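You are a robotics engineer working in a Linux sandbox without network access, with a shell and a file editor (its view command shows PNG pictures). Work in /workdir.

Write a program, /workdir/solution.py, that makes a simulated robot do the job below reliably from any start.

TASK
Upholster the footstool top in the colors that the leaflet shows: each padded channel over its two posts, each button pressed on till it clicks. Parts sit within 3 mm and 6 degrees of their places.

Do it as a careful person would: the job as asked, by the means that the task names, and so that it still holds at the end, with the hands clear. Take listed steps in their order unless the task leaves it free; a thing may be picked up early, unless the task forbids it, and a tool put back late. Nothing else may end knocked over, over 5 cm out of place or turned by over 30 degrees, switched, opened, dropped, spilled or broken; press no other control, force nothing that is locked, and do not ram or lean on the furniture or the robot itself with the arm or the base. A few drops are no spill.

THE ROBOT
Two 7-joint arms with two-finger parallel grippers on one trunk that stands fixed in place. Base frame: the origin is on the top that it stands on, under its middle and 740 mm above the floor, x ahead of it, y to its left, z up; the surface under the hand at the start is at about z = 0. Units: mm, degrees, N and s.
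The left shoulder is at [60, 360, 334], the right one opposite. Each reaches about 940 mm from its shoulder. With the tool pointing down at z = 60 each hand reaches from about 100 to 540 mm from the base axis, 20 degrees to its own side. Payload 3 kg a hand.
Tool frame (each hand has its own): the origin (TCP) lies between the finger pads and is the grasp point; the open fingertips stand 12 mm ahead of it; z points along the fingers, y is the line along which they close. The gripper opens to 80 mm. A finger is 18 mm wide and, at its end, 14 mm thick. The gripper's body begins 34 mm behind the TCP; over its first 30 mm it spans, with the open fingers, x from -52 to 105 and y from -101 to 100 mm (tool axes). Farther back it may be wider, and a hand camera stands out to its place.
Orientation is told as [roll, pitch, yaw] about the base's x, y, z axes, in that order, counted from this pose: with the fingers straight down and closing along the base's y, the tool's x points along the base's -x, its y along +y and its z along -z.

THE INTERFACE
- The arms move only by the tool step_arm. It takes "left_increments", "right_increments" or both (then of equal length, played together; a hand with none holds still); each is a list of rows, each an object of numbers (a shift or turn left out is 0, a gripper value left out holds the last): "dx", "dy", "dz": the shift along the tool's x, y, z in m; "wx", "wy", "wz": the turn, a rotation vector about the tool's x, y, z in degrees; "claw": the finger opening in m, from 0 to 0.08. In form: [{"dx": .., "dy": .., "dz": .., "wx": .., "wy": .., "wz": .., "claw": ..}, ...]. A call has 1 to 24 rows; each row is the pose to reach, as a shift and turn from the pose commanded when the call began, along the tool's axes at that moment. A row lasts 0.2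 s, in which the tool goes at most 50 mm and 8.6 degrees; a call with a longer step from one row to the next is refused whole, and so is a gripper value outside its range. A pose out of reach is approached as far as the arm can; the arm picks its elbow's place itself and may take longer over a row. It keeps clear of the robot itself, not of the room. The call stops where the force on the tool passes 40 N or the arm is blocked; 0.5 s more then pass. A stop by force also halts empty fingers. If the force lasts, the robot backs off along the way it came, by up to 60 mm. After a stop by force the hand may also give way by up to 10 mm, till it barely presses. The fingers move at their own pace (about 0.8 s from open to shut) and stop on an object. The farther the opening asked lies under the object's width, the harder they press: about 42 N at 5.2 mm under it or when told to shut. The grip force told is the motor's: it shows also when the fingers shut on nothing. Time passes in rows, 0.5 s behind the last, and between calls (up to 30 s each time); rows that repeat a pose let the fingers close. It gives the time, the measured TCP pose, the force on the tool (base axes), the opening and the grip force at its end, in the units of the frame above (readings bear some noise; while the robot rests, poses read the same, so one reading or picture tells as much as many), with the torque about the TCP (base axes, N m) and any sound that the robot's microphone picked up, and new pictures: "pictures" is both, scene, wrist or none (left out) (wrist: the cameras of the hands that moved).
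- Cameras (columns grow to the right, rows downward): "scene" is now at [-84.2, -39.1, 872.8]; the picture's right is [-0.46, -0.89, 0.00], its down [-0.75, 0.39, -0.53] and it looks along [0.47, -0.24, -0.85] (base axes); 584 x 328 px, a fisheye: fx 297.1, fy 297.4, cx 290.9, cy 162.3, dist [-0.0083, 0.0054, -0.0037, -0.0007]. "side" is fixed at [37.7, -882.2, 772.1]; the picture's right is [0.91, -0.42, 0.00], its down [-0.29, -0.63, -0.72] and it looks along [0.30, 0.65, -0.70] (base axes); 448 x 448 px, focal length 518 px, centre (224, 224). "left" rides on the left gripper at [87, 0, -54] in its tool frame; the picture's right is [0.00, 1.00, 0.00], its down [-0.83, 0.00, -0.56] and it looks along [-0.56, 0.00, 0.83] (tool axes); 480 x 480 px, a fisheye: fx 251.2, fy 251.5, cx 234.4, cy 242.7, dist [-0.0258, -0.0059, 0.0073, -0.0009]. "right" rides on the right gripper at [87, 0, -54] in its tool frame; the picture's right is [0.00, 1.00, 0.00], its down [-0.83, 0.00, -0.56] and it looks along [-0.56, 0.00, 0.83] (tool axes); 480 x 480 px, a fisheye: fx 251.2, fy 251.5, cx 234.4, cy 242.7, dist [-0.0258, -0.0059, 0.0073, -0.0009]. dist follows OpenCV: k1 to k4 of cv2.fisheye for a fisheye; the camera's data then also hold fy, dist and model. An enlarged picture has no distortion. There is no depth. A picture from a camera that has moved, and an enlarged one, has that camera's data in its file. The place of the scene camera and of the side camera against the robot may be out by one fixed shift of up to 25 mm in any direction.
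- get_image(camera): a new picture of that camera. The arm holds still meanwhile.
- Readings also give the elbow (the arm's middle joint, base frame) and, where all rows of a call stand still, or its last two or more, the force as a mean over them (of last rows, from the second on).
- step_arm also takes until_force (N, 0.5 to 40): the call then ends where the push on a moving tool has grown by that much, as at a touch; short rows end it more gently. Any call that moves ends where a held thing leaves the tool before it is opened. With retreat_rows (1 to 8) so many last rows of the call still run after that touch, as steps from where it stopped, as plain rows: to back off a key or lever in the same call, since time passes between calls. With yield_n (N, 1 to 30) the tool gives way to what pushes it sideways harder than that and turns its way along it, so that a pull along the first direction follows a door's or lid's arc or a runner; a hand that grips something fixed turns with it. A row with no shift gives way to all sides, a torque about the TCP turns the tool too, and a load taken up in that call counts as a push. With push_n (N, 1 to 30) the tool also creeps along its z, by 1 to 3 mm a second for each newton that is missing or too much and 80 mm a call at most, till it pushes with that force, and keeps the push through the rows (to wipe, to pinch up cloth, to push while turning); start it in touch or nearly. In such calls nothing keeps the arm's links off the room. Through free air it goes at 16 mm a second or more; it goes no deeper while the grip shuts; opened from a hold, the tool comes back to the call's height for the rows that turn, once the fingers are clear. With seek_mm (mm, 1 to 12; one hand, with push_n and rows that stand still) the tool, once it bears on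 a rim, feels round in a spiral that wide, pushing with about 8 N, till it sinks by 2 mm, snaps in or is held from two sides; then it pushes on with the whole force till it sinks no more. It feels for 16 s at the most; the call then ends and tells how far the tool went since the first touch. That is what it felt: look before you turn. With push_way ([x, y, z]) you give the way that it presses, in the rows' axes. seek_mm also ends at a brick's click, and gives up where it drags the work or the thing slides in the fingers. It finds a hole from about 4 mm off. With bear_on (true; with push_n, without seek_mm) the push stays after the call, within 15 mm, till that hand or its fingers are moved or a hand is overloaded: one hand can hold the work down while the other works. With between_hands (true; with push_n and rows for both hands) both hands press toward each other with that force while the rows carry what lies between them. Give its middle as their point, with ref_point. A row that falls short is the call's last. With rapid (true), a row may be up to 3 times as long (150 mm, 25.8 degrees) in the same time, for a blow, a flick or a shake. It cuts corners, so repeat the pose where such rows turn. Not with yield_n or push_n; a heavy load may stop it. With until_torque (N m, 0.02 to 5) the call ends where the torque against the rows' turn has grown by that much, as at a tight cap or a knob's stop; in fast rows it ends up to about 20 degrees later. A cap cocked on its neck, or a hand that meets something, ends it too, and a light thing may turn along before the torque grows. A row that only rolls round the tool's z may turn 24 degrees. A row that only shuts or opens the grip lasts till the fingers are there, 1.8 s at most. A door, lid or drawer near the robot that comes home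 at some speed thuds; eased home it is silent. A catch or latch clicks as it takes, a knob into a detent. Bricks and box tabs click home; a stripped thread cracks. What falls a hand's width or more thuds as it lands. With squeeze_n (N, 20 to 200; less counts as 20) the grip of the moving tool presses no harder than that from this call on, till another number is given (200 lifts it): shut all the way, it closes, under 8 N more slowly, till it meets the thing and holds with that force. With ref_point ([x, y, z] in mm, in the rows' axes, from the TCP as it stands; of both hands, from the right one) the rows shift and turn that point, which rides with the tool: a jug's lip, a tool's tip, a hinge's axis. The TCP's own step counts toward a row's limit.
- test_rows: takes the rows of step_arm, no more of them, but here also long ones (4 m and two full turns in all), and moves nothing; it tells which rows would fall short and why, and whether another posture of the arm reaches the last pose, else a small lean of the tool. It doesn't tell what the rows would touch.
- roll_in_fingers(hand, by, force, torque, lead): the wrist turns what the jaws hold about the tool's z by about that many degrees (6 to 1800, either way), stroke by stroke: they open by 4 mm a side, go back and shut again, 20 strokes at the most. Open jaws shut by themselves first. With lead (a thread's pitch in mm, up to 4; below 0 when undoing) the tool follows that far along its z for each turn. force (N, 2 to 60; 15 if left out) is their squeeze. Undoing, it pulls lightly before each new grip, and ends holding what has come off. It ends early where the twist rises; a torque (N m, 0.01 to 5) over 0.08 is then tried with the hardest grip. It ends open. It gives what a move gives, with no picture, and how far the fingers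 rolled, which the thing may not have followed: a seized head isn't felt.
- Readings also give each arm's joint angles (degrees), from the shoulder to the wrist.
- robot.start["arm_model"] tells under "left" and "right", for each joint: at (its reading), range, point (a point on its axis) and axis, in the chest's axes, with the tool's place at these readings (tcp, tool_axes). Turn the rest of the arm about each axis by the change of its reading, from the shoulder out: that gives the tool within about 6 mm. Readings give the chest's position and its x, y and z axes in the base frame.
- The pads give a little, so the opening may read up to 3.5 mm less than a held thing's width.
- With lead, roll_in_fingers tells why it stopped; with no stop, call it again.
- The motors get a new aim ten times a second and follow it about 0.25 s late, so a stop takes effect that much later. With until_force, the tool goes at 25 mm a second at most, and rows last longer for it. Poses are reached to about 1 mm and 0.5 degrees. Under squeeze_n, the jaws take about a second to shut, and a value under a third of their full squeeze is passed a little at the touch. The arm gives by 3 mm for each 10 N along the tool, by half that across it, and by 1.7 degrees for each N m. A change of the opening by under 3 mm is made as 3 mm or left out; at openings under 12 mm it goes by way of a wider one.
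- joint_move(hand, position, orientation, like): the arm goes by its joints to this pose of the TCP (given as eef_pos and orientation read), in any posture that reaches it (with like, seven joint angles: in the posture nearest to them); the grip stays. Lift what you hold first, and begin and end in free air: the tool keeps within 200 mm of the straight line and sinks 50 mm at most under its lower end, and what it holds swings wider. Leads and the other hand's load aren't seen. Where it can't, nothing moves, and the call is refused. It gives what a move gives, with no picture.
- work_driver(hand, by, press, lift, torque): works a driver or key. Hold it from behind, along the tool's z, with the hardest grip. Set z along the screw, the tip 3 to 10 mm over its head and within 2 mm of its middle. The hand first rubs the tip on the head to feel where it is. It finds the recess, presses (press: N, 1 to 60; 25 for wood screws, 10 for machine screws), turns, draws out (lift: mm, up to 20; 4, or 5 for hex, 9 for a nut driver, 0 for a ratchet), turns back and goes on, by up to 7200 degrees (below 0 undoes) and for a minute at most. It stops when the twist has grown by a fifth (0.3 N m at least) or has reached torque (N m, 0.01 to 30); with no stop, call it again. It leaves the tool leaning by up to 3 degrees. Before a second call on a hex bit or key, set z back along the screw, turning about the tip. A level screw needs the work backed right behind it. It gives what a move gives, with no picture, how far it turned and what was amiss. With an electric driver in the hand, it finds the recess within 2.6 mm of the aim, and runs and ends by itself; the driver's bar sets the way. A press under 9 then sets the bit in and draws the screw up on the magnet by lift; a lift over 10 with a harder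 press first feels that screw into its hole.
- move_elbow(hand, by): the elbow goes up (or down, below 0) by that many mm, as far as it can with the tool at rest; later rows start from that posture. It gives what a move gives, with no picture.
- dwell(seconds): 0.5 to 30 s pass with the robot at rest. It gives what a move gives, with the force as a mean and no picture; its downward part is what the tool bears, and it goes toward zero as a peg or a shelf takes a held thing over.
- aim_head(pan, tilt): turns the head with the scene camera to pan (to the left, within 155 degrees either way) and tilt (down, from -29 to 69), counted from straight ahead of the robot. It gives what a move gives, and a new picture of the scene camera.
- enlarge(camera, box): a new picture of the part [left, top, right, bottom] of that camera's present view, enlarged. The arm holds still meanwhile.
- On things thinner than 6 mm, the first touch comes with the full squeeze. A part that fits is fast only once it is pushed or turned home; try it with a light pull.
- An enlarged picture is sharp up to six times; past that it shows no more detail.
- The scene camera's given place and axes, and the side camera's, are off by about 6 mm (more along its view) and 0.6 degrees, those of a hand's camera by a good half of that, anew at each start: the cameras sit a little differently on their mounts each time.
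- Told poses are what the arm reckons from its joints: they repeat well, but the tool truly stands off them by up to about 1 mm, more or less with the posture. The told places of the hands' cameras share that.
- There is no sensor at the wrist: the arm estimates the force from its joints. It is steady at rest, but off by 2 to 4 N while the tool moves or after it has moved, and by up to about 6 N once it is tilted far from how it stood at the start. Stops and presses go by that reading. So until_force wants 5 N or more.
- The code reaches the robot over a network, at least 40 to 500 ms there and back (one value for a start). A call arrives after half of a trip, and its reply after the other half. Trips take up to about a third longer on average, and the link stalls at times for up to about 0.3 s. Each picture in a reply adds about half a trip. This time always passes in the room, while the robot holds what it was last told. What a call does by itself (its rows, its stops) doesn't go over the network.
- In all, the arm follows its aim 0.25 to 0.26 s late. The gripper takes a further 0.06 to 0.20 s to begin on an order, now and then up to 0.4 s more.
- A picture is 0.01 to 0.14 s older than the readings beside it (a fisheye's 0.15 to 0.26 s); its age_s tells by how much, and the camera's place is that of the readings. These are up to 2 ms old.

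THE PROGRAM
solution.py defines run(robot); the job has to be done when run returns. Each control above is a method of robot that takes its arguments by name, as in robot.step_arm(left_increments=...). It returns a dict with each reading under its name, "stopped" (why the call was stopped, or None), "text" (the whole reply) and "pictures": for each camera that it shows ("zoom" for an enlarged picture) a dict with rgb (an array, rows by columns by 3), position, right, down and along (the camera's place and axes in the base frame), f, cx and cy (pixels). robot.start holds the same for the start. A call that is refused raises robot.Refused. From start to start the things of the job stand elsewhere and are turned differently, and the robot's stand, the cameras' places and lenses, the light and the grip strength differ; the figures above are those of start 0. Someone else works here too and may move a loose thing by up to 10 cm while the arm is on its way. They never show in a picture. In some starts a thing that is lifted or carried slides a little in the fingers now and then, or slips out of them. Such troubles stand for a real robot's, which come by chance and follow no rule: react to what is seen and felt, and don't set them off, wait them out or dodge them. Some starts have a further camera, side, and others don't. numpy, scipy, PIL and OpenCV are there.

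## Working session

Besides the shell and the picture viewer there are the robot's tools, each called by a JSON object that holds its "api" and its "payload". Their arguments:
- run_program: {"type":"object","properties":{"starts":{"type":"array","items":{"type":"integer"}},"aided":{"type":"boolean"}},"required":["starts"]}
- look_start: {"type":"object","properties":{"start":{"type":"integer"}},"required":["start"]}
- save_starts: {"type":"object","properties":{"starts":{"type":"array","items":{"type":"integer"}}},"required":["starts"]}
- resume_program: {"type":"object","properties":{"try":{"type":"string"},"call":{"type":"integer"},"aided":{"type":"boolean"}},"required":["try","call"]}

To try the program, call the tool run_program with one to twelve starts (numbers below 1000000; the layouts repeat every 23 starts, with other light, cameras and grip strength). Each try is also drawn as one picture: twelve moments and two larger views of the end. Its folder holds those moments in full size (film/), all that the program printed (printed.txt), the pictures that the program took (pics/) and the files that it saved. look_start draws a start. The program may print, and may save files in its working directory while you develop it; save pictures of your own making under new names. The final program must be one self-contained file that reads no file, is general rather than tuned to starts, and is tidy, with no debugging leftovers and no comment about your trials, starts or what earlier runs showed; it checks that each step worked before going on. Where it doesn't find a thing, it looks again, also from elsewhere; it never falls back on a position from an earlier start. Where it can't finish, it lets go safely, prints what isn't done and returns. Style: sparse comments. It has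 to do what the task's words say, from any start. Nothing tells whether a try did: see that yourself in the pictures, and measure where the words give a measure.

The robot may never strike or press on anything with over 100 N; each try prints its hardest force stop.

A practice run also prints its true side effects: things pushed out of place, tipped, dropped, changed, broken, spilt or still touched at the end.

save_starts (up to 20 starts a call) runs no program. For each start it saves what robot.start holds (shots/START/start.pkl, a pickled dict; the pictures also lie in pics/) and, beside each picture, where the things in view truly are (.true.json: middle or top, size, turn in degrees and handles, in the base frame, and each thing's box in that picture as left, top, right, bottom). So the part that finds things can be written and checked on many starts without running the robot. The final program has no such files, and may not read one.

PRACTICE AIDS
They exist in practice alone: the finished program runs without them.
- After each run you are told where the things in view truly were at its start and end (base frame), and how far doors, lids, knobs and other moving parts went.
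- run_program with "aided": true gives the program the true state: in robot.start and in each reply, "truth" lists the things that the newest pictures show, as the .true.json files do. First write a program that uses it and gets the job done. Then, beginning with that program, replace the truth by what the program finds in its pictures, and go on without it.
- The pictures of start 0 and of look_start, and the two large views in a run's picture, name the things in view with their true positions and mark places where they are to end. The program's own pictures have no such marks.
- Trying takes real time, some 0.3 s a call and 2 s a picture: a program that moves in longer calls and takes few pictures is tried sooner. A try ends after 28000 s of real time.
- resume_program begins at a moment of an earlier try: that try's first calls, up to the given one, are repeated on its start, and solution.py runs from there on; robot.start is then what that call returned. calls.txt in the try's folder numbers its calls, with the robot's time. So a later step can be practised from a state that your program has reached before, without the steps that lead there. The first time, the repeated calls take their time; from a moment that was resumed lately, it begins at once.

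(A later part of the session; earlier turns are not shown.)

```bash
cd /workdir && ls -la . src dev && wc -l src/* && cat src/a_core.py
```

```text
.:
total 60
drwxr-xr-x  9 agent agent  4096 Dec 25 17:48 .
drwxr-xr-x 22 root  root   4096 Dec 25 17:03 ..
drwxr-xr-x  2 agent agent  4096 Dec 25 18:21 dev
drwxr-xr-x  2 agent agent  4096 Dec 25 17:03 pics
drwxr-xr-x 23 agent agent  4096 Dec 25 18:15 runs
drwxr-xr-x 34 agent agent  4096 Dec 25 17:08 shots
-rw-r--r--  1 agent agent 24375 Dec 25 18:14 solution.py
drwxr-xr-x  2 agent agent  4096 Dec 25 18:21 src
drwxr-xr-x  3 agent agent  4096 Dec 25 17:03 start0
drwxr-xr-x  2 agent agent  4096 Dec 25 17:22 v

dev:
total 96
drwxr-xr-x 2 agent agent 4096 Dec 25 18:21 .
drwxr-xr-x 9 agent agent 4096 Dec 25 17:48 ..
-rw-r--r-- 1 agent agent 2274 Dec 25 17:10 base0.py
-rw-r--r-- 1 agent agent 2512 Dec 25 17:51 c1.py
-rw-r--r-- 1 agent agent 2207 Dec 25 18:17 c2.py
-rw-r--r-- 1 agent agent 1721 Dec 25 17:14 cam.py
-rw-r--r-- 1 agent agent 3264 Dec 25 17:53 collect.py
-rw-r--r-- 1 agent agent 1865 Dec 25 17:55 collect2.py
-rw-r--r-- 1 agent agent 2772 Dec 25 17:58 collect3.py
-rw-r--r-- 1 agent agent 1848 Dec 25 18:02 collect4.py
-rw-r--r-- 1 agent agent 1950 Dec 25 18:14 collect5.py
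-rw-r--r-- 1 agent agent 1609 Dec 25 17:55 g1.py
-rw-r--r-- 1 agent agent  759 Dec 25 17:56 g2.py
-rw-r--r-- 1 agent agent  168 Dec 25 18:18 g3.py
-rw-r--r-- 1 agent agent 1591 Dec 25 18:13 k1.py
-rw-r--r-- 1 agent agent 1531 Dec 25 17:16 kin0.py
-rw-r--r-- 1 agent agent 1798 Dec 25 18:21 ld.py
-rw-r--r-- 1 agent agent 2868 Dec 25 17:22 m1.py
-rw-r--r-- 1 agent agent 3457 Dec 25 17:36 m2.py
-rw-r--r-- 1 agent agent  862 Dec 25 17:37 m3.py
-rw-r--r-- 1 agent agent 2375 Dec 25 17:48 p1.py
-rw-r--r-- 1 agent agent 1151 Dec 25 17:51 p2.py
-rw-r--r-- 1 agent agent 1283 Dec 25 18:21 t1.py
-rw-r--r-- 1 agent agent  228 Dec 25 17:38 truth.py

src:
total 52
drwxr-xr-x 2 agent agent  4096 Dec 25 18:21 .
drwxr-xr-x 9 agent agent  4096 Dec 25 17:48 ..
-rw-r--r-- 1 agent agent 15508 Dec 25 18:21 a_core.py
-rw-r--r-- 1 agent agent  6107 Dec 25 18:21 b_view.py
-rw-r--r-- 1 agent agent 12729 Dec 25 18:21 c_find.py
-rw-r--r-- 1 agent agent  3806 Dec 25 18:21 d_rig.py
  332 src/a_core.py
  137 src/b_view.py
  254 src/c_find.py
   86 src/d_rig.py
  809 total
"""Upholsters the footstool top: four padded channels, then eight buttons, in the leaflet's colours."""
import itertools
import math
from dataclasses import dataclass
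from functools import cached_property

import cv2
import numpy as np
from scipy.optimize import least_squares, linear_sum_assignment, minimize
from scipy.sparse.csgraph import dijkstra
from scipy.spatial.transform import Rotation

# Lengths in mm. The board's x runs across the channels; its tag is on the -y side.
SLOTS = np.array([-84., -28., 28., 84.])
EYELETS = np.array([-41.7, 41.7])
TIP_Z = 50.
POSTS = np.array([(x, y, TIP_Z) for x in SLOTS for y in EYELETS])
SEAT_Z = {'channel': 14., 'button': 43.}
SIZE = {'channel': np.array([54., 170., 32.]), 'button': np.array([26., 26., 14.])}
EYELET_Z = 29.7
GRIP_Z = {'channel': 31., 'button': 14.7}
FINGERTIP = 12.
STANDOFF = 75.
LEAFLET_WIDTH, LEAFLET_SLOPE, LEAFLET_LEAN = 420., 300., 30.

# Link number, centre (from the right shoulder, all joints at zero), radius.
LINK_BALLS = np.array([
    (0, 0, 0, -180, 60), (0, 0, 0, -130, 62), (0, 0, -25, -75, 62), (0, 0, -30, 0, 62), (0, 0, -75, 0, 60),
    (1, 0, 30, 0, 62), (1, 0, 75, 0, 60), (1, 0, 25, 70, 60), (1, 0, 0, 125, 60), (1, 0, 0, 175, 60),
    (2, 0, 0, 220, 60), (2, 35, 25, 265, 58), (2, 82, 20, 316, 58), (2, 82, 60, 316, 58),
    (3, 82, -20, 316, 58), (3, 82, -60, 316, 58), (3, 35, -25, 370, 56), (3, 0, 0, 415, 60),
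    (4, 0, 0, 475, 60), (4, 0, 45, 520, 50), (4, 0, 80, 565, 36), (4, 0, 88, 605, 36), (4, 0, 90, 645, 40),
    (4, 0, 75, 700, 58), (4, 0, 45, 700, 58),
    (5, 0, 0, 700, 54), (5, -45, 0, 690, 54), (5, -88, 0, 660, 52), (5, -88, 0, 710, 50)], float)
# Centre in the right hand's tool frame, radius. The camera and its stalk come first.
CAMERA_BALLS = [(91, 0, -61, 16), (66, 0, -82, 12), (45, 0, -92, 12)] + [
    (x, y, z, 8) for x in (85, 98) for y in (-8, 8) for z in (-52, -70)]
HAND_BALLS = np.array(
    CAMERA_BALLS + [(0, 0, -125, 46), (0, 0, -160, 46), (0, -62, -127, 28)]
    + [(-44, y, z, 8) for y in (-8, 8) for z in (-52, -61, -70, -79)]
    + [(0, y, -56, 23) for y in np.linspace(-78, 78, 9)]
    + [(0, y, -78, 31) for y in np.linspace(-70, 70, 7)]
    + [(x, y, -46, 12) for x in (-9, 9) for y in (-89, 89)], float)
FINGER_BALLS = np.array([(-3, 7, 5, 7), (3, 7, 5, 7), (0, 7, -5, 8), (0, 13, -16, 11), (0, 18, -28, 12)], float)
PARKED = np.radians([-70, -12, 0, 100, 0, 88, -60])

rng = np.random.default_rng(0)


class Trouble(Exception):
    """A step did not work; it may be tried again."""


def frame(position=(0, 0, 0), yaw=0., pitch=0., roll=0.):
    T = np.eye(4)
    T[:3, :3] = Rotation.from_euler('xyz', [roll, pitch, yaw], degrees=True).as_matrix()
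    T[:3, 3] = position
    return T


DOWN = np.diag([-1., 1., -1., 1.])
inverse = np.linalg.inv


def tool(position, yaw, lean=0.):
    return frame(position, yaw, lean) @ DOWN


def shifted(T, by):
    return frame(by) @ T


def backed(T, by):
    return T @ frame((0, 0, -by))


def apply(T, points):
    return np.asarray(points, float) @ T[:3, :3].T + T[:3, 3]


def yaw_of(T):
    return math.degrees(math.atan2(-T[0, 1], T[1, 1]))


def apart(A, B):
    return float(np.linalg.norm(A[:2, 3] - B[:2, 3]))


def grid(xs, ys, z=0.):
    X, Y = np.meshgrid(xs, ys)
    return np.dstack([X, Y, np.full(X.shape, float(z))])


def block(T, centre, size, rounding=0.):
    """An upright prism with rounded corners in the frame T."""
    return inverse(T @ frame(centre)), np.array(size) / 2, rounding


def distances(blocks, points):
    """Signed distance of each point to each block; blocks along the last axis."""
    T, half, rounding = (np.array(a, np.float32) for a in zip(*blocks))
    local = points.reshape(-1, 3).astype(np.float32) @ T[:, :3, :3].transpose(2, 1, 0).reshape(3, -1)
    local = np.abs(local.reshape(-1, 3, len(T)) + T[:, :3, 3].T) - half.T
    flat = corner(local[:, 0] + rounding, local[:, 1] + rounding) - rounding
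    return corner(flat, local[:, 2]).reshape(points.shape[:-1] + (len(T),))


def corner(a, b):
    return np.sqrt(np.maximum(a, 0) ** 2 + np.maximum(b, 0) ** 2) + np.minimum(np.maximum(a, b), 0)


def ball_gaps(a, ra, b, rb):
    square = (a * a).sum(-1)[..., None] + (b * b).sum(-1)[..., None, :] - 2 * a @ np.swapaxes(b, -1, -2)
    return np.sqrt(np.maximum(square, 0)) - ra[:, None] - rb


def stand_blocks():
    """The head's mast and the feet of the arms."""
    world = frame()
    blocks = [block(world, (0, 0, 20), (104, 104, 60), 52), block(world, (0, 0, 65), (76, 76, 40), 20),
              block(world, (-27, 0, 97), (186, 60, 26), 6), block(world, (-88, 0, 115), (36, 36, 24), 18),
              block(frame((-10, 0, 100), pitch=-12), (0, 0, 400), (50, 44, 800), 22),
              block(world, (-110, 0, 880), (220, 220, 200), 100)]
    for y in (-360, 360):
        blocks += [block(world, (60, y, 10), (146, 146, 60), 73), block(world, (60, y, 80), (132, 132, 120), 66),
                   block(world, (-17, y, 5), (160, 190, 30), 10), block(world, (0, y, 45), (170, 140, 90), 40)]
    return blocks


@dataclass(eq=False)
class Part:
    kind: str
    colour: str
    pose: np.ndarray  # the middle of its underside
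    score: float = 1.

    def block(self):
        size = SIZE[self.kind]
        return block(self.pose, (0, 0, size[2] / 2), size + 2, 13 if self.kind == 'button' else 8)

    def __str__(self):
        return f'{self.colour} {self.kind}'


class Arm:
    def __init__(self, name, start):
        model, chest = start['arm_model'][name], np.array(start['chest position'])
        self.name, self.side = name, 1 if name == 'right' else -1
        self.at = np.radians(model['at'])
        self.low, self.high = np.radians(model['range']).T + np.radians([[4], [-4]])
        self.points = np.array(model['point']) + chest
        self.axes = np.array(model['axis']) / np.linalg.norm(model['axis'], axis=1)[:, None]
        self.cross = np.array([np.cross(np.eye(3), a) for a in self.axes])
        self.flange = frame(np.array(model['tcp']) + chest)
        self.flange[:3, :3] = Rotation.from_matrix(np.array(model['tool_axes']).T).as_matrix()
        self.link = LINK_BALLS[:, 0].astype(int)
        centres = np.c_[self.points[0] + LINK_BALLS[:, 1:4] * [1, self.side, 1], np.ones(len(self.link))]
        self.centres = inverse(self.links(np.zeros((1, 7)))[0, self.link]) @ centres[..., None]
        picture = start['pictures'][name]
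        self.mount = inverse(tool_reading(start, name)) @ camera_frame(picture)
        self.correction, self.calibrated, self.mat = frame(), False, None
        self.held, self.in_hand = None, None

    def links(self, q):
        turn = (q - self.at)[..., None, None]
        T = np.zeros(q.shape + (4, 4))
        T[..., :3, :3] = np.eye(3) + np.sin(turn) * self.cross + (1 - np.cos(turn)) * (self.cross @ self.cross)
        T[..., :3, 3] = self.points - (T[..., :3, :3] @ self.points[..., None])[..., 0]
        T[..., 3, 3] = 1
        for j in range(1, 7):
            T[:, j] = T[:, j - 1] @ T[:, j]
        return T

    def forward(self, q):
        return self.links(q)[:, 6] @ self.flange

    def solve(self, q, goal, steps=40):
        """Damped inverse kinematics from the seeds q; gives the angles and which of them got there."""
        q = np.clip(q, self.low, self.high)
        for _ in range(steps):
            T = self.links(q)
            now = T[:, 6] @ self.flange
            turn = Rotation.from_matrix(goal[..., :3, :3] @ now[:, :3, :3].transpose(0, 2, 1)).as_rotvec()
            error = np.c_[goal[..., :3, 3] - now[:, :3, 3], 200 * turn]
            axes = (T[..., :3, :3] @ self.axes[..., None])[..., 0]
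            pivots = (T[..., :3, :3] @ self.points[..., None])[..., 0] + T[..., :3, 3]
            J = np.concatenate([np.cross(axes, now[:, None, :3, 3] - pivots), 200 * axes], 2)
            for _ in range(2):
                step = (J @ np.linalg.solve(J.transpose(0, 2, 1) @ J + 100 * np.eye(6), error[..., None]))[..., 0]
                J = J * ~(((q <= self.low) & (step < 0)) | ((q >= self.high) & (step > 0)))[..., None]
            q = np.clip(q + step / np.maximum(1, np.abs(step).max(1, keepdims=True) / .4), self.low, self.high)
        return q, np.linalg.norm(error, axis=1) < 1

    def seeds(self, goals, count):
        """For each goal the plain elbow-up posture, then ever less usual ones."""
        away = goals[:, :2, 3] - self.points[0, :2]
        bearing = np.arctan2(away[:, 1], away[:, 0]) * self.side
        yaw = np.arctan2(-goals[:, 0, 1], goals[:, 1, 1]) * self.side
        q = np.tile(np.radians([0, 15, 0, 130, 0, 80, 0.]), (len(goals), count, 1))
        q[..., 0], q[..., 6] = bearing[:, None], (bearing - yaw)[:, None]
        spread = np.linspace(0, 1, count)[:, None] ** .5 * np.radians([50, 20, 50, 20, 130, 40, 90])
        q += spread * rng.standard_normal(q.shape)
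        q[..., 6] = (q[..., 6] + math.radians(225)) % math.tau - math.radians(225)
        return q.reshape(-1, 7)

    def strain(self, q):
        """Zero for a plain posture; grows with a swung elbow or wrist and near the ends of the joints."""
        near_end = np.maximum(0, 1 - np.minimum(q - self.low, self.high - q) / math.radians(12))
        bent = np.maximum(0, math.radians(45) - q[:, 3])
        return .5 * np.abs(q[:, 2]) + .4 * np.abs(q[:, 4]) + (near_end ** 2).sum(1) + 3 * bent

    def balls(self, q, opening):
        """Centres and radii of balls that cover the links, the hand, the fingers and the load, in that order."""
        finger = FINGER_BALLS + [0, opening / 2, 0, 0]
        riding = [HAND_BALLS * [1, self.side, 1, 1], finger, finger * [1, -1, 1, 1]]
        if self.held and self.held.kind == 'button':
            riding.append([[*apply(self.in_hand, (0, 0, 10)), 14]])
        elif self.held:
            middles = apply(self.in_hand, grid((-12, 12), np.linspace(-70, 70, 7), 16).reshape(-1, 3))
            riding.append(np.c_[middles, np.full(len(middles), 18)])
        riding = np.vstack(riding)
        T = self.links(q)
        hand = T[:, 6] @ self.flange
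        centres = [(T[:, self.link] @ self.centres)[..., :3, 0],
                   riding[:, :3] @ hand[:, :3, :3].transpose(0, 2, 1) + hand[:, None, :3, 3]]
        return np.concatenate(centres, 1), np.r_[LINK_BALLS[:, 4], riding[:, 3]]


def tool_reading(state, hand):
    roll, pitch, yaw = state[hand + '_orientation']
    return frame(state[hand + '_eef_pos'], yaw, pitch, roll) @ DOWN


def camera_frame(picture):
    T = frame(picture['position'])
    T[:3, :3] = Rotation.from_matrix(np.array([picture[k] for k in ('right', 'down', 'along')]).T).as_matrix()
    return T


class Space:
    """What one arm has to keep clear of."""

    def __init__(self, arm, blocks, other_balls, opening):
        self.arm, self.blocks, self.other, self.opening = arm, blocks, other_balls, opening

    def gaps(self, q):
        """For each posture the least clearance of arm and hand, and that of the fingers and their load."""
        centres, radii = self.arm.balls(q, self.opening)
        elbow, wrist, hand = np.searchsorted(self.arm.link, (2, 5, 6))
        fingers = hand + len(HAND_BALLS)
        gap = np.full(centres.shape[:2], 1e3)
        gap[:, elbow:] = distances(self.blocks, centres[:, elbow:]).min(-1) - radii[elbow:]
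        gap[:, :fingers] = np.minimum(gap, centres[..., 2] - radii)[:, :fingers]
        gap[:, fingers:] = np.minimum(gap, centres[..., 2] - radii + 10)[:, fingers:]
        gap = np.minimum(gap, ball_gaps(centres, radii, *self.other).min(-1) - 10)
        for first, until in ((wrist - 4, elbow + 1), (hand, wrist - 4)):
            own = ball_gaps(centres[:, first:], radii[first:], centres[:, :until], radii[:until]).min(-1)
            gap[:, first:] = np.minimum(gap[:, first:], own)
        return gap[:, :fingers].min(1), gap[:, fingers:].min(1)

    def gap(self, q):
        return np.minimum(*self.gaps(q))

    def postures(self, goals, count=8, reach=0.):
        """Clear postures for tool poses, as (cost, goal number, angles), the best first.

        With reach, the angles are those that far back along the tool, and the way in is clear too."""
        goals = np.array(goals)
        index = np.repeat(np.arange(len(goals)), count)
        q, good = self.arm.solve(self.arm.seeds(goals, count), goals[index])
        cost = np.zeros(len(q))
        for back in (0, reach / 3, 2 * reach / 3, reach) if reach else (0,):
            q, index, cost = q[good], index[good], cost[good]
            if not len(q):
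                return []
            q, good = self.arm.solve(q, backed(goals[index], back), 6)
            body, fingers = self.gaps(q)
            good &= (body > 4) & (fingers > 0)
            tight = np.maximum(0, 1 - body / 35) ** 2 + np.maximum(0, 1 - fingers / 10) ** 2
            cost = np.maximum(cost, self.arm.strain(q) + 2 * tight)
        return [(cost[i], index[i], q[i]) for i in np.argsort(cost) if good[i]]

    def route(self, start, end):
        """Joint angles to pass through from start to end, by a lazily checked roadmap."""
        arm, ends = self.arm, np.array([start, end])
        at_ends, poses = self.gap(ends), arm.forward(ends)

        def clear(a, b):
            q = np.linspace(a, b, 2 + int(np.abs(b - a).max() / .025))
            way = np.abs(q[:, None] - ends).max(-1)
            return (self.gap(q) >= np.minimum(14, (at_ends - 1.5 + 60 * way).min(1))).all()

        if clear(start, end):
            return [end]
        for spread in (40, 120, 250, 300):
            share = rng.random((240, 1))
            seeds = start + share * (end - start) + rng.standard_normal((240, 7)) * spread / 600
            goals = arm.forward(np.clip(seeds, arm.low, arm.high))
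            goals[::2, :3, 3] = poses[0, :3, 3] + share[::2] * (poses[1, :3, 3] - poses[0, :3, 3])
            goals[:, :3, 3] += rng.standard_normal((240, 3)) * [spread, spread, 0]
            goals[:, 2, 3] = np.maximum(goals[:, 2, 3], poses[:, 2, 3].min()) + rng.random(240) * spread
            nodes = arm.solve(seeds, goals, 15)[0]
            nodes = np.vstack([ends, nodes[self.gap(nodes) > 20]])
            spots = arm.forward(nodes)[:, :3, 3]
            length = (np.linalg.norm((nodes[:, None] - nodes) * [1, 1, 1, 1, .7, .7, .4], axis=-1)
                      + np.linalg.norm(spots[:, None] - spots, axis=-1) / 400 + .25)
            checked = set()
            for _ in range(250):
                total, before = dijkstra(length, indices=0, return_predecessors=True)
                if not np.isfinite(total[1]):
                    break
                path = [1]
                while path[0]:
                    path.insert(0, before[path[0]])
                for edge in zip(path, path[1:]):
                    if edge not in checked and not clear(*nodes[list(edge)]):
                        length[edge] = length[edge[::-1]] = np.inf
                        break
                    checked.add(edge)
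                else:
                    return list(nodes[path[1:]])
        return None


def hops(arm, a, b):
    """Splits a move of the joints so that the tool stays near a straight line in each piece."""
    spots = arm.forward(np.linspace(a, b, 9))[:, :3, 3]
    bulge = np.linalg.norm(spots - np.linspace(spots[0], spots[-1], 9), axis=1).max()
    sag = min(spots[0, 2], spots[-1, 2]) - spots[:, 2].min()
    if bulge < 110 and sag < 25 and np.abs(b - a).max() < 2.4:
        return [b]
    return hops(arm, a, (a + b) / 2) + hops(arm, (a + b) / 2, b)
```

```bash
cd /workdir && cat src/b_view.py src/d_rig.py
```

```text
# Colour against the mat's; the least and most of it, as shares; the spread across it.
TONES = {'teal': ((-.36, .17), .3, 3., .14), 'cream': ((.25, -.04), .55, 1.75, .1),
         'grey': ((.18, .15), .55, 1.7, .09), 'orange': ((.76, -.38), .7, 2., .27),
         'paper': ((.22, .05), .55, 1.6, .11), 'wood': ((.43, -.26), .6, 1.7, .13),
         'tag': ((.9, .08), .55, 2., .2)}
COLOURS = ('teal', 'cream', 'grey', 'orange')


def ramp(x, zero, one):
    return np.clip((x - zero) / (one - zero), 0, 1)


def at_pixels(image, pixels):
    flat = pixels.astype(np.float32) if pixels.ndim == 3 else pixels.astype(np.float32).reshape(1, -1, 2)
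    values = cv2.remap(image, flat, None, cv2.INTER_LINEAR, borderMode=cv2.BORDER_REPLICATE)
    return values.reshape(pixels.shape[:-1] + image.shape[2:])


def hidden(eye, points, blocks, balls):
    """Which points the blocks or balls hide from the eye."""
    ray, centres = points - eye, balls[0] - eye
    square, dot = (ray * ray).sum(1)[:, None], ray @ centres.T
    share = np.clip(dot / square, 0, 1)
    covered = ((centres * centres).sum(1) - 2 * share * dot + share * share * square < balls[1] ** 2).any(1)
    for T, half, rounding in blocks:
        half = half - np.array([.2, .2, 0]) * rounding
        sides = (np.array([-half, half]) - apply(T, eye))[:, None] / (ray @ T[:3, :3].T + 1e-9)
        enter, leave = sides.min(0).max(1), sides.max(0).min(1)
        covered |= (enter < leave) & (enter < 1) & (leave > 0)
    return covered


class View:
    """A picture with its camera, and the robot as it stood."""

    def __init__(self, picture, arm, balls):
        self.rgb, self.arm, self.balls = picture['rgb'], arm, balls
        self.told = camera_frame(picture)
        self.maps = {}
        self.focal = np.array([picture['f'], picture.get('fy', picture['f'])])
        self.centre = np.array([picture['cx'], picture['cy']])
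        self.dist = picture['dist'] if picture.get('model') == 'fisheye' else None

    @property
    def pose(self):
        return self.told @ self.arm.correction

    @property
    def eye(self):
        return self.pose[:3, 3]

    def bend(self, angle):
        return np.polyval([*self.dist[::-1], 1], angle * angle)

    def project(self, points):
        p = (points - self.eye) @ self.pose[:3, :3]
        if self.dist is None:
            return p[..., :2] / np.maximum(p[..., 2:], 1) * self.focal + self.centre
        radius = np.hypot(p[..., :1], p[..., 1:2]) + 1e-9
        angle = np.arctan2(radius, p[..., 2:])
        return p[..., :2] / radius * angle * self.bend(np.minimum(angle, 1.5)) * self.focal + self.centre

    def rays(self, pixels):
        p = (np.asarray(pixels, float) - self.centre) / self.focal
        angle = radius = np.linalg.norm(p, axis=-1, keepdims=True) + 1e-9
        if self.dist is not None:
            for _ in range(6):
                angle = radius / self.bend(angle)
            p = p / radius * np.tan(angle)
        return np.concatenate([p, np.ones_like(radius)], -1) @ self.pose[:3, :3].T

    def at_height(self, pixels, z):
        rays = self.rays(pixels)
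        return self.eye + rays * (z - self.eye[2]) / rays[..., 2:]

    def sample(self, image, points):
        return at_pixels(image, self.project(points))

    def in_picture(self, points):
        size = np.array(self.rgb.shape[1::-1])
        pixels = self.project(points)
        inside = (np.abs(pixels - size / 2) < size / 2 - 4).all(-1)
        return inside if self.dist is None else inside & (np.linalg.norm(pixels - self.centre, axis=-1) < 238)

    def sees(self, points, blocks=()):
        flat = points.reshape(-1, 3)
        seen = self.in_picture(flat)
        seen[seen] = ~hidden(self.eye, flat[seen], blocks, self.balls)
        return seen.reshape(points.shape[:-1])

    @cached_property
    def clear(self):
        """Mask of the pixels that show the table top rather than the robot."""
        pixels = grid(*(np.arange(1.5, n, 4) for n in self.rgb.shape[1::-1]))[..., :2]
        rays = self.rays(pixels)
        points = self.eye + rays * np.clip(self.eye[2] / np.maximum(-rays[..., 2:], 1e-3), 1, 900)
        mask = self.sees(points, stand_blocks()).astype(np.float32)
        return cv2.resize(mask, self.rgb.shape[1::-1], interpolation=cv2.INTER_NEAREST)

    @cached_property
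    def logs(self):
        return np.log(cv2.GaussianBlur(self.rgb.astype(np.float32), (0, 0), .7) + 10)

    @cached_property
    def chroma(self):
        """Log red and log blue against green, counted from the colour of the mat."""
        chroma = self.logs[..., ::2] - self.logs[..., 1:2]
        pixels = chroma[(self.clear > 0) & (self.logs[..., 1] > 3.7)]
        if self.arm.mat is None:
            pixels = pixels[(pixels[:, 0] < -.06) & (pixels[:, 0] > -.5) & (pixels[:, 1] < -.02)]
            self.arm.mat = np.median(pixels, 0) if len(pixels) > 5000 else None
        mat = np.array([-.22, -.15]) if self.arm.mat is None else self.arm.mat
        near = pixels[np.linalg.norm(pixels - mat, axis=1) < .07]
        return chroma - (np.median(near, 0) if len(near) > 8000 else mat).astype(np.float32)

    def like(self, name):
        """How much each pixel looks like that material, from 0 to 1."""
        if name not in self.maps:
            self.maps[name] = self.likeness(name).astype(np.float32)
        return self.maps[name]

    def likeness(self, name):
        if name == 'mat':
            return ramp(np.linalg.norm(self.chroma * [1, 1.3], axis=-1), .19, .09)
        if name == 'dark':
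            light = self.logs.mean(-1)
            return ramp(cv2.morphologyEx(light, cv2.MORPH_BLACKHAT, np.ones((31, 31))), .15, .5)
        if name == 'other':
            return 1 - self.like('paper')
        tone, least, most, spread = TONES[name]
        length = math.hypot(*tone)
        along = self.chroma @ np.array(tone) / length ** 2
        across = np.abs(self.chroma @ np.array([tone[1], -tone[0]])) / length
        return ramp(along, least - .15, least + .15) * ramp(along, most + .2, most - .2) * ramp(
            across, 1.3 * spread, .7 * spread)


class Rig:
    """The robot's controls, with its latest readings."""

    def __init__(self, robot):
        self.robot, self.state = robot, dict(robot.start)
        self.arms = [Arm(name, robot.start) for name in ('left', 'right')]
        self.clicks = 0

    def call(self, control, **arguments):
        reply = getattr(self.robot, control)(**arguments)
        self.state.update(reply)
        self.clicks += any(sound in str(reply.get('heard')) for sound in ('snap', 'click'))
        return reply

    def other(self, arm):
        return self.arms[arm is self.arms[0]]

    def pose(self, arm):
        return tool_reading(self.state, arm.name)

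    def angles(self, arm):
        return np.radians(self.state[arm.name + '_joint angles'])

    def width(self, arm):
        return self.state[arm.name + '_gripper_width']

    def force(self, arm):
        return np.array(self.state[arm.name + '_contact_force'])

    def balls(self, arm):
        centres, radii = arm.balls(self.angles(arm)[None], self.width(arm))
        return centres[0], radii

    def rows(self, arm, goals, step, hold=0):
        """Rows for straight legs through the goals."""
        to_tool, last, rows = inverse(self.pose(arm)), np.zeros(6), []
        for goal in goals:
            T = to_tool @ goal
            new = np.r_[T[:3, 3] / 1000, Rotation.from_matrix(T[:3, :3]).as_rotvec(degrees=True)]
            count = max(np.linalg.norm((new - last)[:3]) * 1000 / step, np.linalg.norm((new - last)[3:]) / 7)
            rows += list(np.linspace(last, new, int(count) + 2)[1:])
            last = new
        return [dict(zip(('dx', 'dy', 'dz', 'wx', 'wy', 'wz'), map(float, row))) for row in rows + [last] * hold]

    def move(self, arm, *goals, step=25., hold=1, opening=None, **options):
        rows = self.rows(arm, goals, step, hold)
        while len(rows) > 24:
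            if self.call('step_arm', **{arm.name + '_increments': rows[:16]}, **options)['stopped']:
                return self.state
            goals = goals[-1:]
            rows = self.rows(arm, goals, step, hold)
        if opening is not None:
            rows = [dict(row, claw=opening / 1000) for row in rows]
        return self.call('step_arm', **{arm.name + '_increments': rows}, **options)

    def jaws(self, arm, opening, **options):
        return self.call('step_arm', **{arm.name + '_increments': [{'claw': opening / 1000}]}, **options)

    def reaches(self, arm, *goals):
        reply = self.robot.test_rows(**{arm.name + '_increments': self.rows(arm, goals, 25.)})
        return 'fall short' not in reply['text']

    def hop(self, arm, q):
        goal = arm.forward(q[None])[0]
        angles = Rotation.from_matrix((goal @ DOWN)[:3, :3]).as_euler('xyz', degrees=True)
        try:
            reply = self.call('joint_move', hand=arm.name, position=goal[:3, 3].tolist(),
                              orientation=angles.tolist(), like=np.degrees(q).tolist())
        except self.robot.Refused as refusal:
            raise Trouble(f'the {arm.name} arm has no way there ({refusal})')
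        if reply['stopped'] and np.linalg.norm(self.pose(arm)[:3, 3] - goal[:3, 3]) > 10:
            raise Trouble(f'the {arm.name} arm was stopped: {reply["stopped"]}')

    def view(self, arm, box=None):
        if box is None:
            picture = self.call('get_image', camera=arm.name)['pictures'][arm.name]
        else:
            picture = self.call('enlarge', camera=arm.name, box=box)['pictures']['zoom']
        own, other = self.balls(arm), self.balls(self.other(arm))
        behind = len(LINK_BALLS) + np.arange(len(CAMERA_BALLS))
        balls = [np.concatenate([np.delete(a, behind, 0), b]) for a, b in zip(own, other)]
        view = View(picture, arm, balls)
        view.tool = self.pose(arm)
        return view
```

```bash
cd /workdir && cat src/c_find.py
```

```text
def outline(half_x, half_y, z, count):
    t = np.linspace(-1, 1, count)
    return np.array([p for u in t for s in (-1, 1) for p in ((u * half_x, s * half_y, z), (s * half_x, u * half_y, z))])


def agreement(view, terms, poses, blur=0.):
    """For each (x, y, yaw): how well the terms (material, points, weight) fit, and how much of them is in view."""
    cos, sin = np.cos(np.radians(poses[:, 2:])), np.sin(np.radians(poses[:, 2:]))
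    total, seen = np.zeros(len(poses)), np.zeros(len(poses))
    for name, points, weight in terms:
        if len(points):
            if (name, blur) not in view.maps:
                image = np.dstack([view.like(name) * view.clear, view.clear])
                view.maps[name, blur] = cv2.GaussianBlur(image, (0, 0), blur) if blur else image
            x, y, z = np.transpose(points)
            world = np.dstack([poses[:, :1] + cos * x - sin * y, poses[:, 1:2] + sin * x + cos * y, 0 * cos + z])
            values = weight * view.sample(view.maps[name, blur], world).sum(1)
            total, seen = total + values[:, 0], seen + values[:, 1]
    return total, seen


def search(sights, ranges, origin=None):
    """The pose within the ranges of x, y and yaw at which the terms fit best in all (view, terms); and that fit."""
    origin = frame() if origin is None else origin
    weight = sum(len(points) * w for _, terms in sights for _, points, w in terms) / len(sights) + 1e-9

    def fit(local, blur):
        poses = np.c_[apply(origin, local * [1, 1, 0])[:, :2], local[:, 2] + yaw_of(origin)]
        total, seen = np.sum([agreement(view, terms, poses, blur) for view, terms in sights], 0)
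        return total / np.maximum(seen, .6 * weight)

    poses = np.array(list(itertools.product(*ranges)), float)
    scores = np.concatenate([fit(chunk, 3.) for chunk in np.array_split(poses, 1 + len(poses) // 8000)])
    best = poses[np.argsort(-scores)[:12]]
    step = np.array([r[1] - r[0] if len(r) > 1 else 0 for r in ranges], float)
    around = np.array(list(itertools.product((0, -1, 1), repeat=3)))
    for share, blur in ((.5, 2.), (.5, 2.), (.25, 1.), (.25, 1.), (.12, 1.), (.12, 1.), (.06, 1.)):
        tries = best[:, None] + around * step * share
        scores = fit(tries.reshape(-1, 3), blur).reshape(len(best), -1)
        best = tries[np.arange(len(best)), scores.argmax(1)]
    x, y, yaw = best[scores.max(1).argmax()]
    return origin @ frame((x, y, 0), yaw), scores.max()


def visible_terms(view, terms, pose, blocks):
    return [(name, points[view.sees(apply(pose, points), blocks)], weight) for name, points, weight in terms]


def face_of(leaflet):
    return leaflet @ frame(roll=90 - LEAFLET_LEAN)


def leaflet_blocks(leaflet):
    face = face_of(leaflet)
    return [block(face, (0, LEAFLET_SLOPE / 2, -2), (LEAFLET_WIDTH + 6, LEAFLET_SLOPE + 8, 10)),
            block(leaflet, (0, 97, 0), (LEAFLET_WIDTH + 2, 194, 5)), block(leaflet, (0, 130, 50), (256, 134, 100)),
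            block(face, (0, 150, -35), (256, 240, 70))]


def wall_blocks(wall):
    """The partition at the back of the bench, and the taller things behind it."""
    return [block(wall, (0, 297, 100), (4000, 600, 270)), block(wall, (0, 350, 200), (4000, 600, 420))]


def board_blocks(board):
    return [block(board, (0, 0, 0), (259, 203, 46))] + [
        block(board, (x, y, 25), (10, 10, 52), 5) for x, y, _ in POSTS]


def find_leaflet(views, near=None):
    def border(inset):
        half = LEAFLET_WIDTH / 2 - inset
        return apply(face_of(frame()), [(x, inset, 0) for x in np.linspace(-half, half, 10)] + [
            (s * half, y, 0) for s in (-1, 1) for y in np.linspace(30, LEAFLET_SLOPE - 20, 6)])

    terms = [('paper', border(5), 1), ('other', border(-5), 1)]
    if near is not None:
        return search([(v, terms) for v in views], [np.arange(-8, 9, 4)] * 2 + [np.arange(-2, 3)], near)
    terms += [('paper', border(13)[::2], .5), ('other', border(-16)[::2], .5)]
    ranges = np.arange(180, 720, 14), np.arange(-420, 421, 14), np.arange(-150, -14, 5)
    return search([(v, terms) for v in views], ranges)


def find_wall(views, leaflet):
    xs = np.arange(-580, 581, 12)
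    terms = [('mat', grid(xs, [-3, -9])[:, :].reshape(-1, 3), 1),
             ('wood', np.array([(x, 0, z) for x in xs for z in (5, 15)]), 1)]
    guess = leaflet @ frame((0, 225, 0))
    facing = [v for v in views if apply(inverse(guess), v.eye)[1] < -80]
    sights = [(v, visible_terms(v, terms, guess, leaflet_blocks(leaflet))) for v in facing]
    return search(sights, ([0], np.arange(-40, 100, 6), np.arange(-10, 10.1, .8)), guess)


def board_terms(channels):
    """What the board looks like with these channel colours (None where the slot is empty)."""
    terms = [('mat', outline(140, 112, 0, 5), 1), ('dark', outline(121.5, 94.5, 20, 6), 1),
             ('tag', np.array([(x, -95, 22) for x in (-13, 0, 13)], float), 2)]
    for x, colour in zip(SLOTS, channels):
        points = grid((x - 17, x + 17), (-70, 0, 70), 44 if colour else 14).reshape(-1, 3)
        terms.append((colour or 'wood', points, 1))
    return terms


def peak(score, step, centre=None, within=np.inf):
    """The offset of a map's highest value from its middle, and that value."""
    offsets = grid(*((np.arange(n) - (n - 1) / 2) * step for n in score.shape[::-1]))[..., :2]
    allowed = True if centre is None else np.linalg.norm(offsets - centre, axis=-1) <= within
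    index = np.unravel_index(np.where(allowed, score, -9).argmax(), score.shape)
    return offsets[index], score[index]


PATCH_STEP = .25


def patch(half):
    ticks = np.arange(-round(half / PATCH_STEP), round(half / PATCH_STEP) + 1) * PATCH_STEP
    return grid(ticks, ticks)


def correlate(image, template, mask=None):
    mask = None if mask is None else mask.astype(np.float32)
    template = cv2.GaussianBlur(template.astype(np.float32), (0, 0), .4 / PATCH_STEP)
    score = cv2.matchTemplate(image.astype(np.float32), template, cv2.TM_CCOEFF_NORMED, mask=mask)
    return np.nan_to_num(score, posinf=0, neginf=0).clip(-1, 1)


def post_scores(view, tip, covered, reach):
    """A map of how well a post's tip fits at each offset, for a bare post or one that stands in an eyelet."""
    cells, logs = patch(13)[..., :2], view.sample(view.logs, tip + patch(13 + reach))

    def disc(z, radius):
        share = (view.eye[2] - tip[2]) / (view.eye[2] - z)
        return np.linalg.norm(cells - (view.eye - tip)[:2] * (1 - share), axis=-1) < radius * share

    pin = np.any([disc(z, 2.75) for z in np.linspace(44, TIP_Z, 5)], 0)
    if not covered:
        post = pin | np.any([disc(z, 4) for z in np.arange(14, 45, 2)], 0)
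        near = cv2.dilate(post.astype(np.uint8), np.ones((21, 21)))
        return correlate(logs[..., 2] - .6 * logs[..., 0], post + .3 * disc(TIP_Z, 2.75), near)
    metal = pin | disc(44, 4)
    ring = correlate(logs[..., 0] - logs[..., 2], disc(44, 7.8) & ~disc(44, 5) & ~pin, disc(44, 9))
    near = cv2.dilate(pin.astype(np.uint8), np.ones((9, 9))) | disc(44, 6.5)
    return .7 * correlate(logs[..., 2], metal + .3 * disc(TIP_Z, 2.75), near) + .3 * cv2.dilate(ring, np.ones((9, 9)))


def find_tips(view, board, covered, blocks=(), reach=9.):
    """Pixels of the post tips by post number; covered tells of each open post whether a channel is on it."""
    maps = {}
    for k, state in covered.items():
        tip = apply(board, POSTS[k])
        rim = tip + [(5, 0, 0), (-5, 0, 0), (0, 5, 0), (0, -5, 0)]
        if view.sees(rim, blocks).all() and np.linalg.norm((tip - view.eye)[:2]) < 1.8 * (view.eye[2] - tip[2]):
            maps[k] = post_scores(view, tip, state, reach)
    if not maps:
        return {}
    common = peak(sum(cv2.dilate(m, np.ones((9, 9))) for m in maps.values()), PATCH_STEP)[0]
    found = {k: peak(m, PATCH_STEP, common, 4) for k, m in maps.items()}
    return {k: view.project(apply(board, POSTS[k]) + [*offset, 0])
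            for k, (offset, score) in found.items() if score > .5}


def fit_board(sights, board, arm=None):
    """Fits the board to the tips in (view, tips), and the camera's mount too if an arm is given.

    Gives the pose and the errors of the tips."""
    def moved(x):
        if arm:
            arm.correction = frame(x[4:7], *x[7:])
        return board @ frame((x[0], x[1], x[3]), x[2])

    def errors(x):
        posts = apply(moved(x), POSTS)
        return np.array([(view.at_height(pixel, posts[k, 2]) - posts[k])[:2]
                         for view, tips in sights for k, pixel in tips.items()])

    spread = np.array([30, 30, 5, .01, 4, 4, 4, .5, .5, .5] if arm else [30, 30, 1, .7])
    x = least_squares(lambda x: np.r_[errors(x).ravel(), .3 * x / spread], 0 * spread,
                      loss='soft_l1', f_scale=.4).x
    return moved(x), np.linalg.norm(errors(x), axis=1)


def rounded(kind):
    """Points whose convex hull is the part."""
    turn = np.radians(np.arange(0, 360, 15))
    ring = np.c_[np.cos(turn), np.sin(turn)]
    if kind == 'button':
        return np.array([(*p * r, z) for r, z in ((12.7, 0), (12.9, 8), (10, 11.5), (5, 13.6)) for p in ring])
    return np.array([(*(p * r + np.sign(p + 1e-6) * [15, y]), z) for r, z in ((10, 1), (12, 7), (12, 24), (5, 31))
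                     for y in (0, 40, 73) for p in ring])


SHAPE = {kind: rounded(kind) for kind in SIZE}
COMPASS = np.array([(math.cos(a), math.sin(a)) for a in np.linspace(0, math.tau, 24, endpoint=False)])


def fit_blob(view, contour, kind, z):
    """The pose at height z whose outline matches the blob's, and the misfit in mm."""
    size = SIZE[kind]
    spots = view.at_height(contour, z + size[2] * .55)
    (x, y), (a, b), angle = cv2.minAreaRect(spots[:, :2].astype(np.float32))
    if not (.6 * size[0] < min(a, b) < 1.9 * size[0] and .7 * size[1] < max(a, b) < size[1] + 45):
        return None, np.inf
    extent = (contour @ COMPASS.T).max(0)
    start = frame((x, y, z), angle + 90 * (a > b))
    scale = np.linalg.norm(start[:3, 3] - view.eye) / view.focal[0]

    def misfit(v):
        pixels = view.project(apply(start @ frame((v[0], v[1], 0), v[2]), SHAPE[kind]))
        return np.r_[((pixels @ COMPASS.T).max(0) + v[3] - extent) * scale, .05 * v[2], 1.5 * (v[3] + .5) * scale]

    v = least_squares(misfit, np.zeros(4), loss='soft_l1', max_nfev=12).x
    return start @ frame((v[0], v[1], 0), v[2]), np.sqrt(np.mean(misfit(v) ** 2)) / (1 + scale / 2)


def find_parts(view, blocks, levels=lambda spot: (0.,)):
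    """The channels and buttons that lie in full view; levels gives the heights a thing may rest at there."""
    parts = []
    for colour in COLOURS:
        mask = cv2.morphologyEx((view.like(colour) * view.clear > .5).astype(np.uint8), cv2.MORPH_OPEN, np.ones((3, 3)))
        for contour in cv2.findContours(mask, cv2.RETR_EXTERNAL, cv2.CHAIN_APPROX_NONE)[0]:
            area, hull = cv2.contourArea(contour), cv2.convexHull(contour)
            pixels = contour[:, 0].astype(float)
            if area < 25 or area < .75 * cv2.contourArea(hull) or (view.rays(pixels)[:, 2] > -.2).any():
                continue
            spot = view.at_height(pixels.mean(0), 10)
            if np.linalg.norm(spot - view.eye) > 760:
                continue
            fits = [(*fit_blob(view, pixels, kind, z), kind) for kind in SIZE for z in levels(spot)]
            pose, misfit, kind = min(fits, key=lambda f: f[1])
            if misfit > (1.6 if kind == 'button' else 3.) or not view.sees(apply(pose, [(0, 0, 14)]), blocks)[0]:
                continue
            halo = pixels + (pixels - pixels.mean(0)) * (.7 if kind == 'button' else .2)
            on_mat = at_pixels(view.like('mat'), halo).mean()
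            if on_mat > .35 or pose[2, 3] > 0:
                nearness = view.eye[2] / np.sum((pose[:3, 3] - view.eye) ** 2)
                parts.append(Part(kind, colour, pose, 500 * nearness * min(1, area / 100) / (1 + misfit)))
    return parts


def find_eyelets(view, channel, reach=7.):
    """Pixels of the channel's two eyelets, or None for one that does not show."""
    radius, pixels = np.linalg.norm(patch(10)[..., :2], axis=-1), []
    for y in EYELETS:
        centre = np.array([0, y, EYELET_Z])
        logs = view.sample(view.logs, apply(channel, centre + patch(10 + reach)))
        ring, hole = (radius > 5) & (radius < 8), radius <= 5
        score = correlate(logs[..., 0] - logs[..., 2], ring, radius < 7.5) + correlate(logs[..., 0], ~hole, radius < 7.5)
        score += np.abs(correlate(logs[..., 0] - logs[..., 2], radius < 8, radius > 5.5))
        offset, best = peak(score, PATCH_STEP)
        spot = apply(channel, centre + [*offset, 0])
        pixels.append(view.project(spot) if best > 1.6 and view.in_picture(spot) else None)
    return pixels
```

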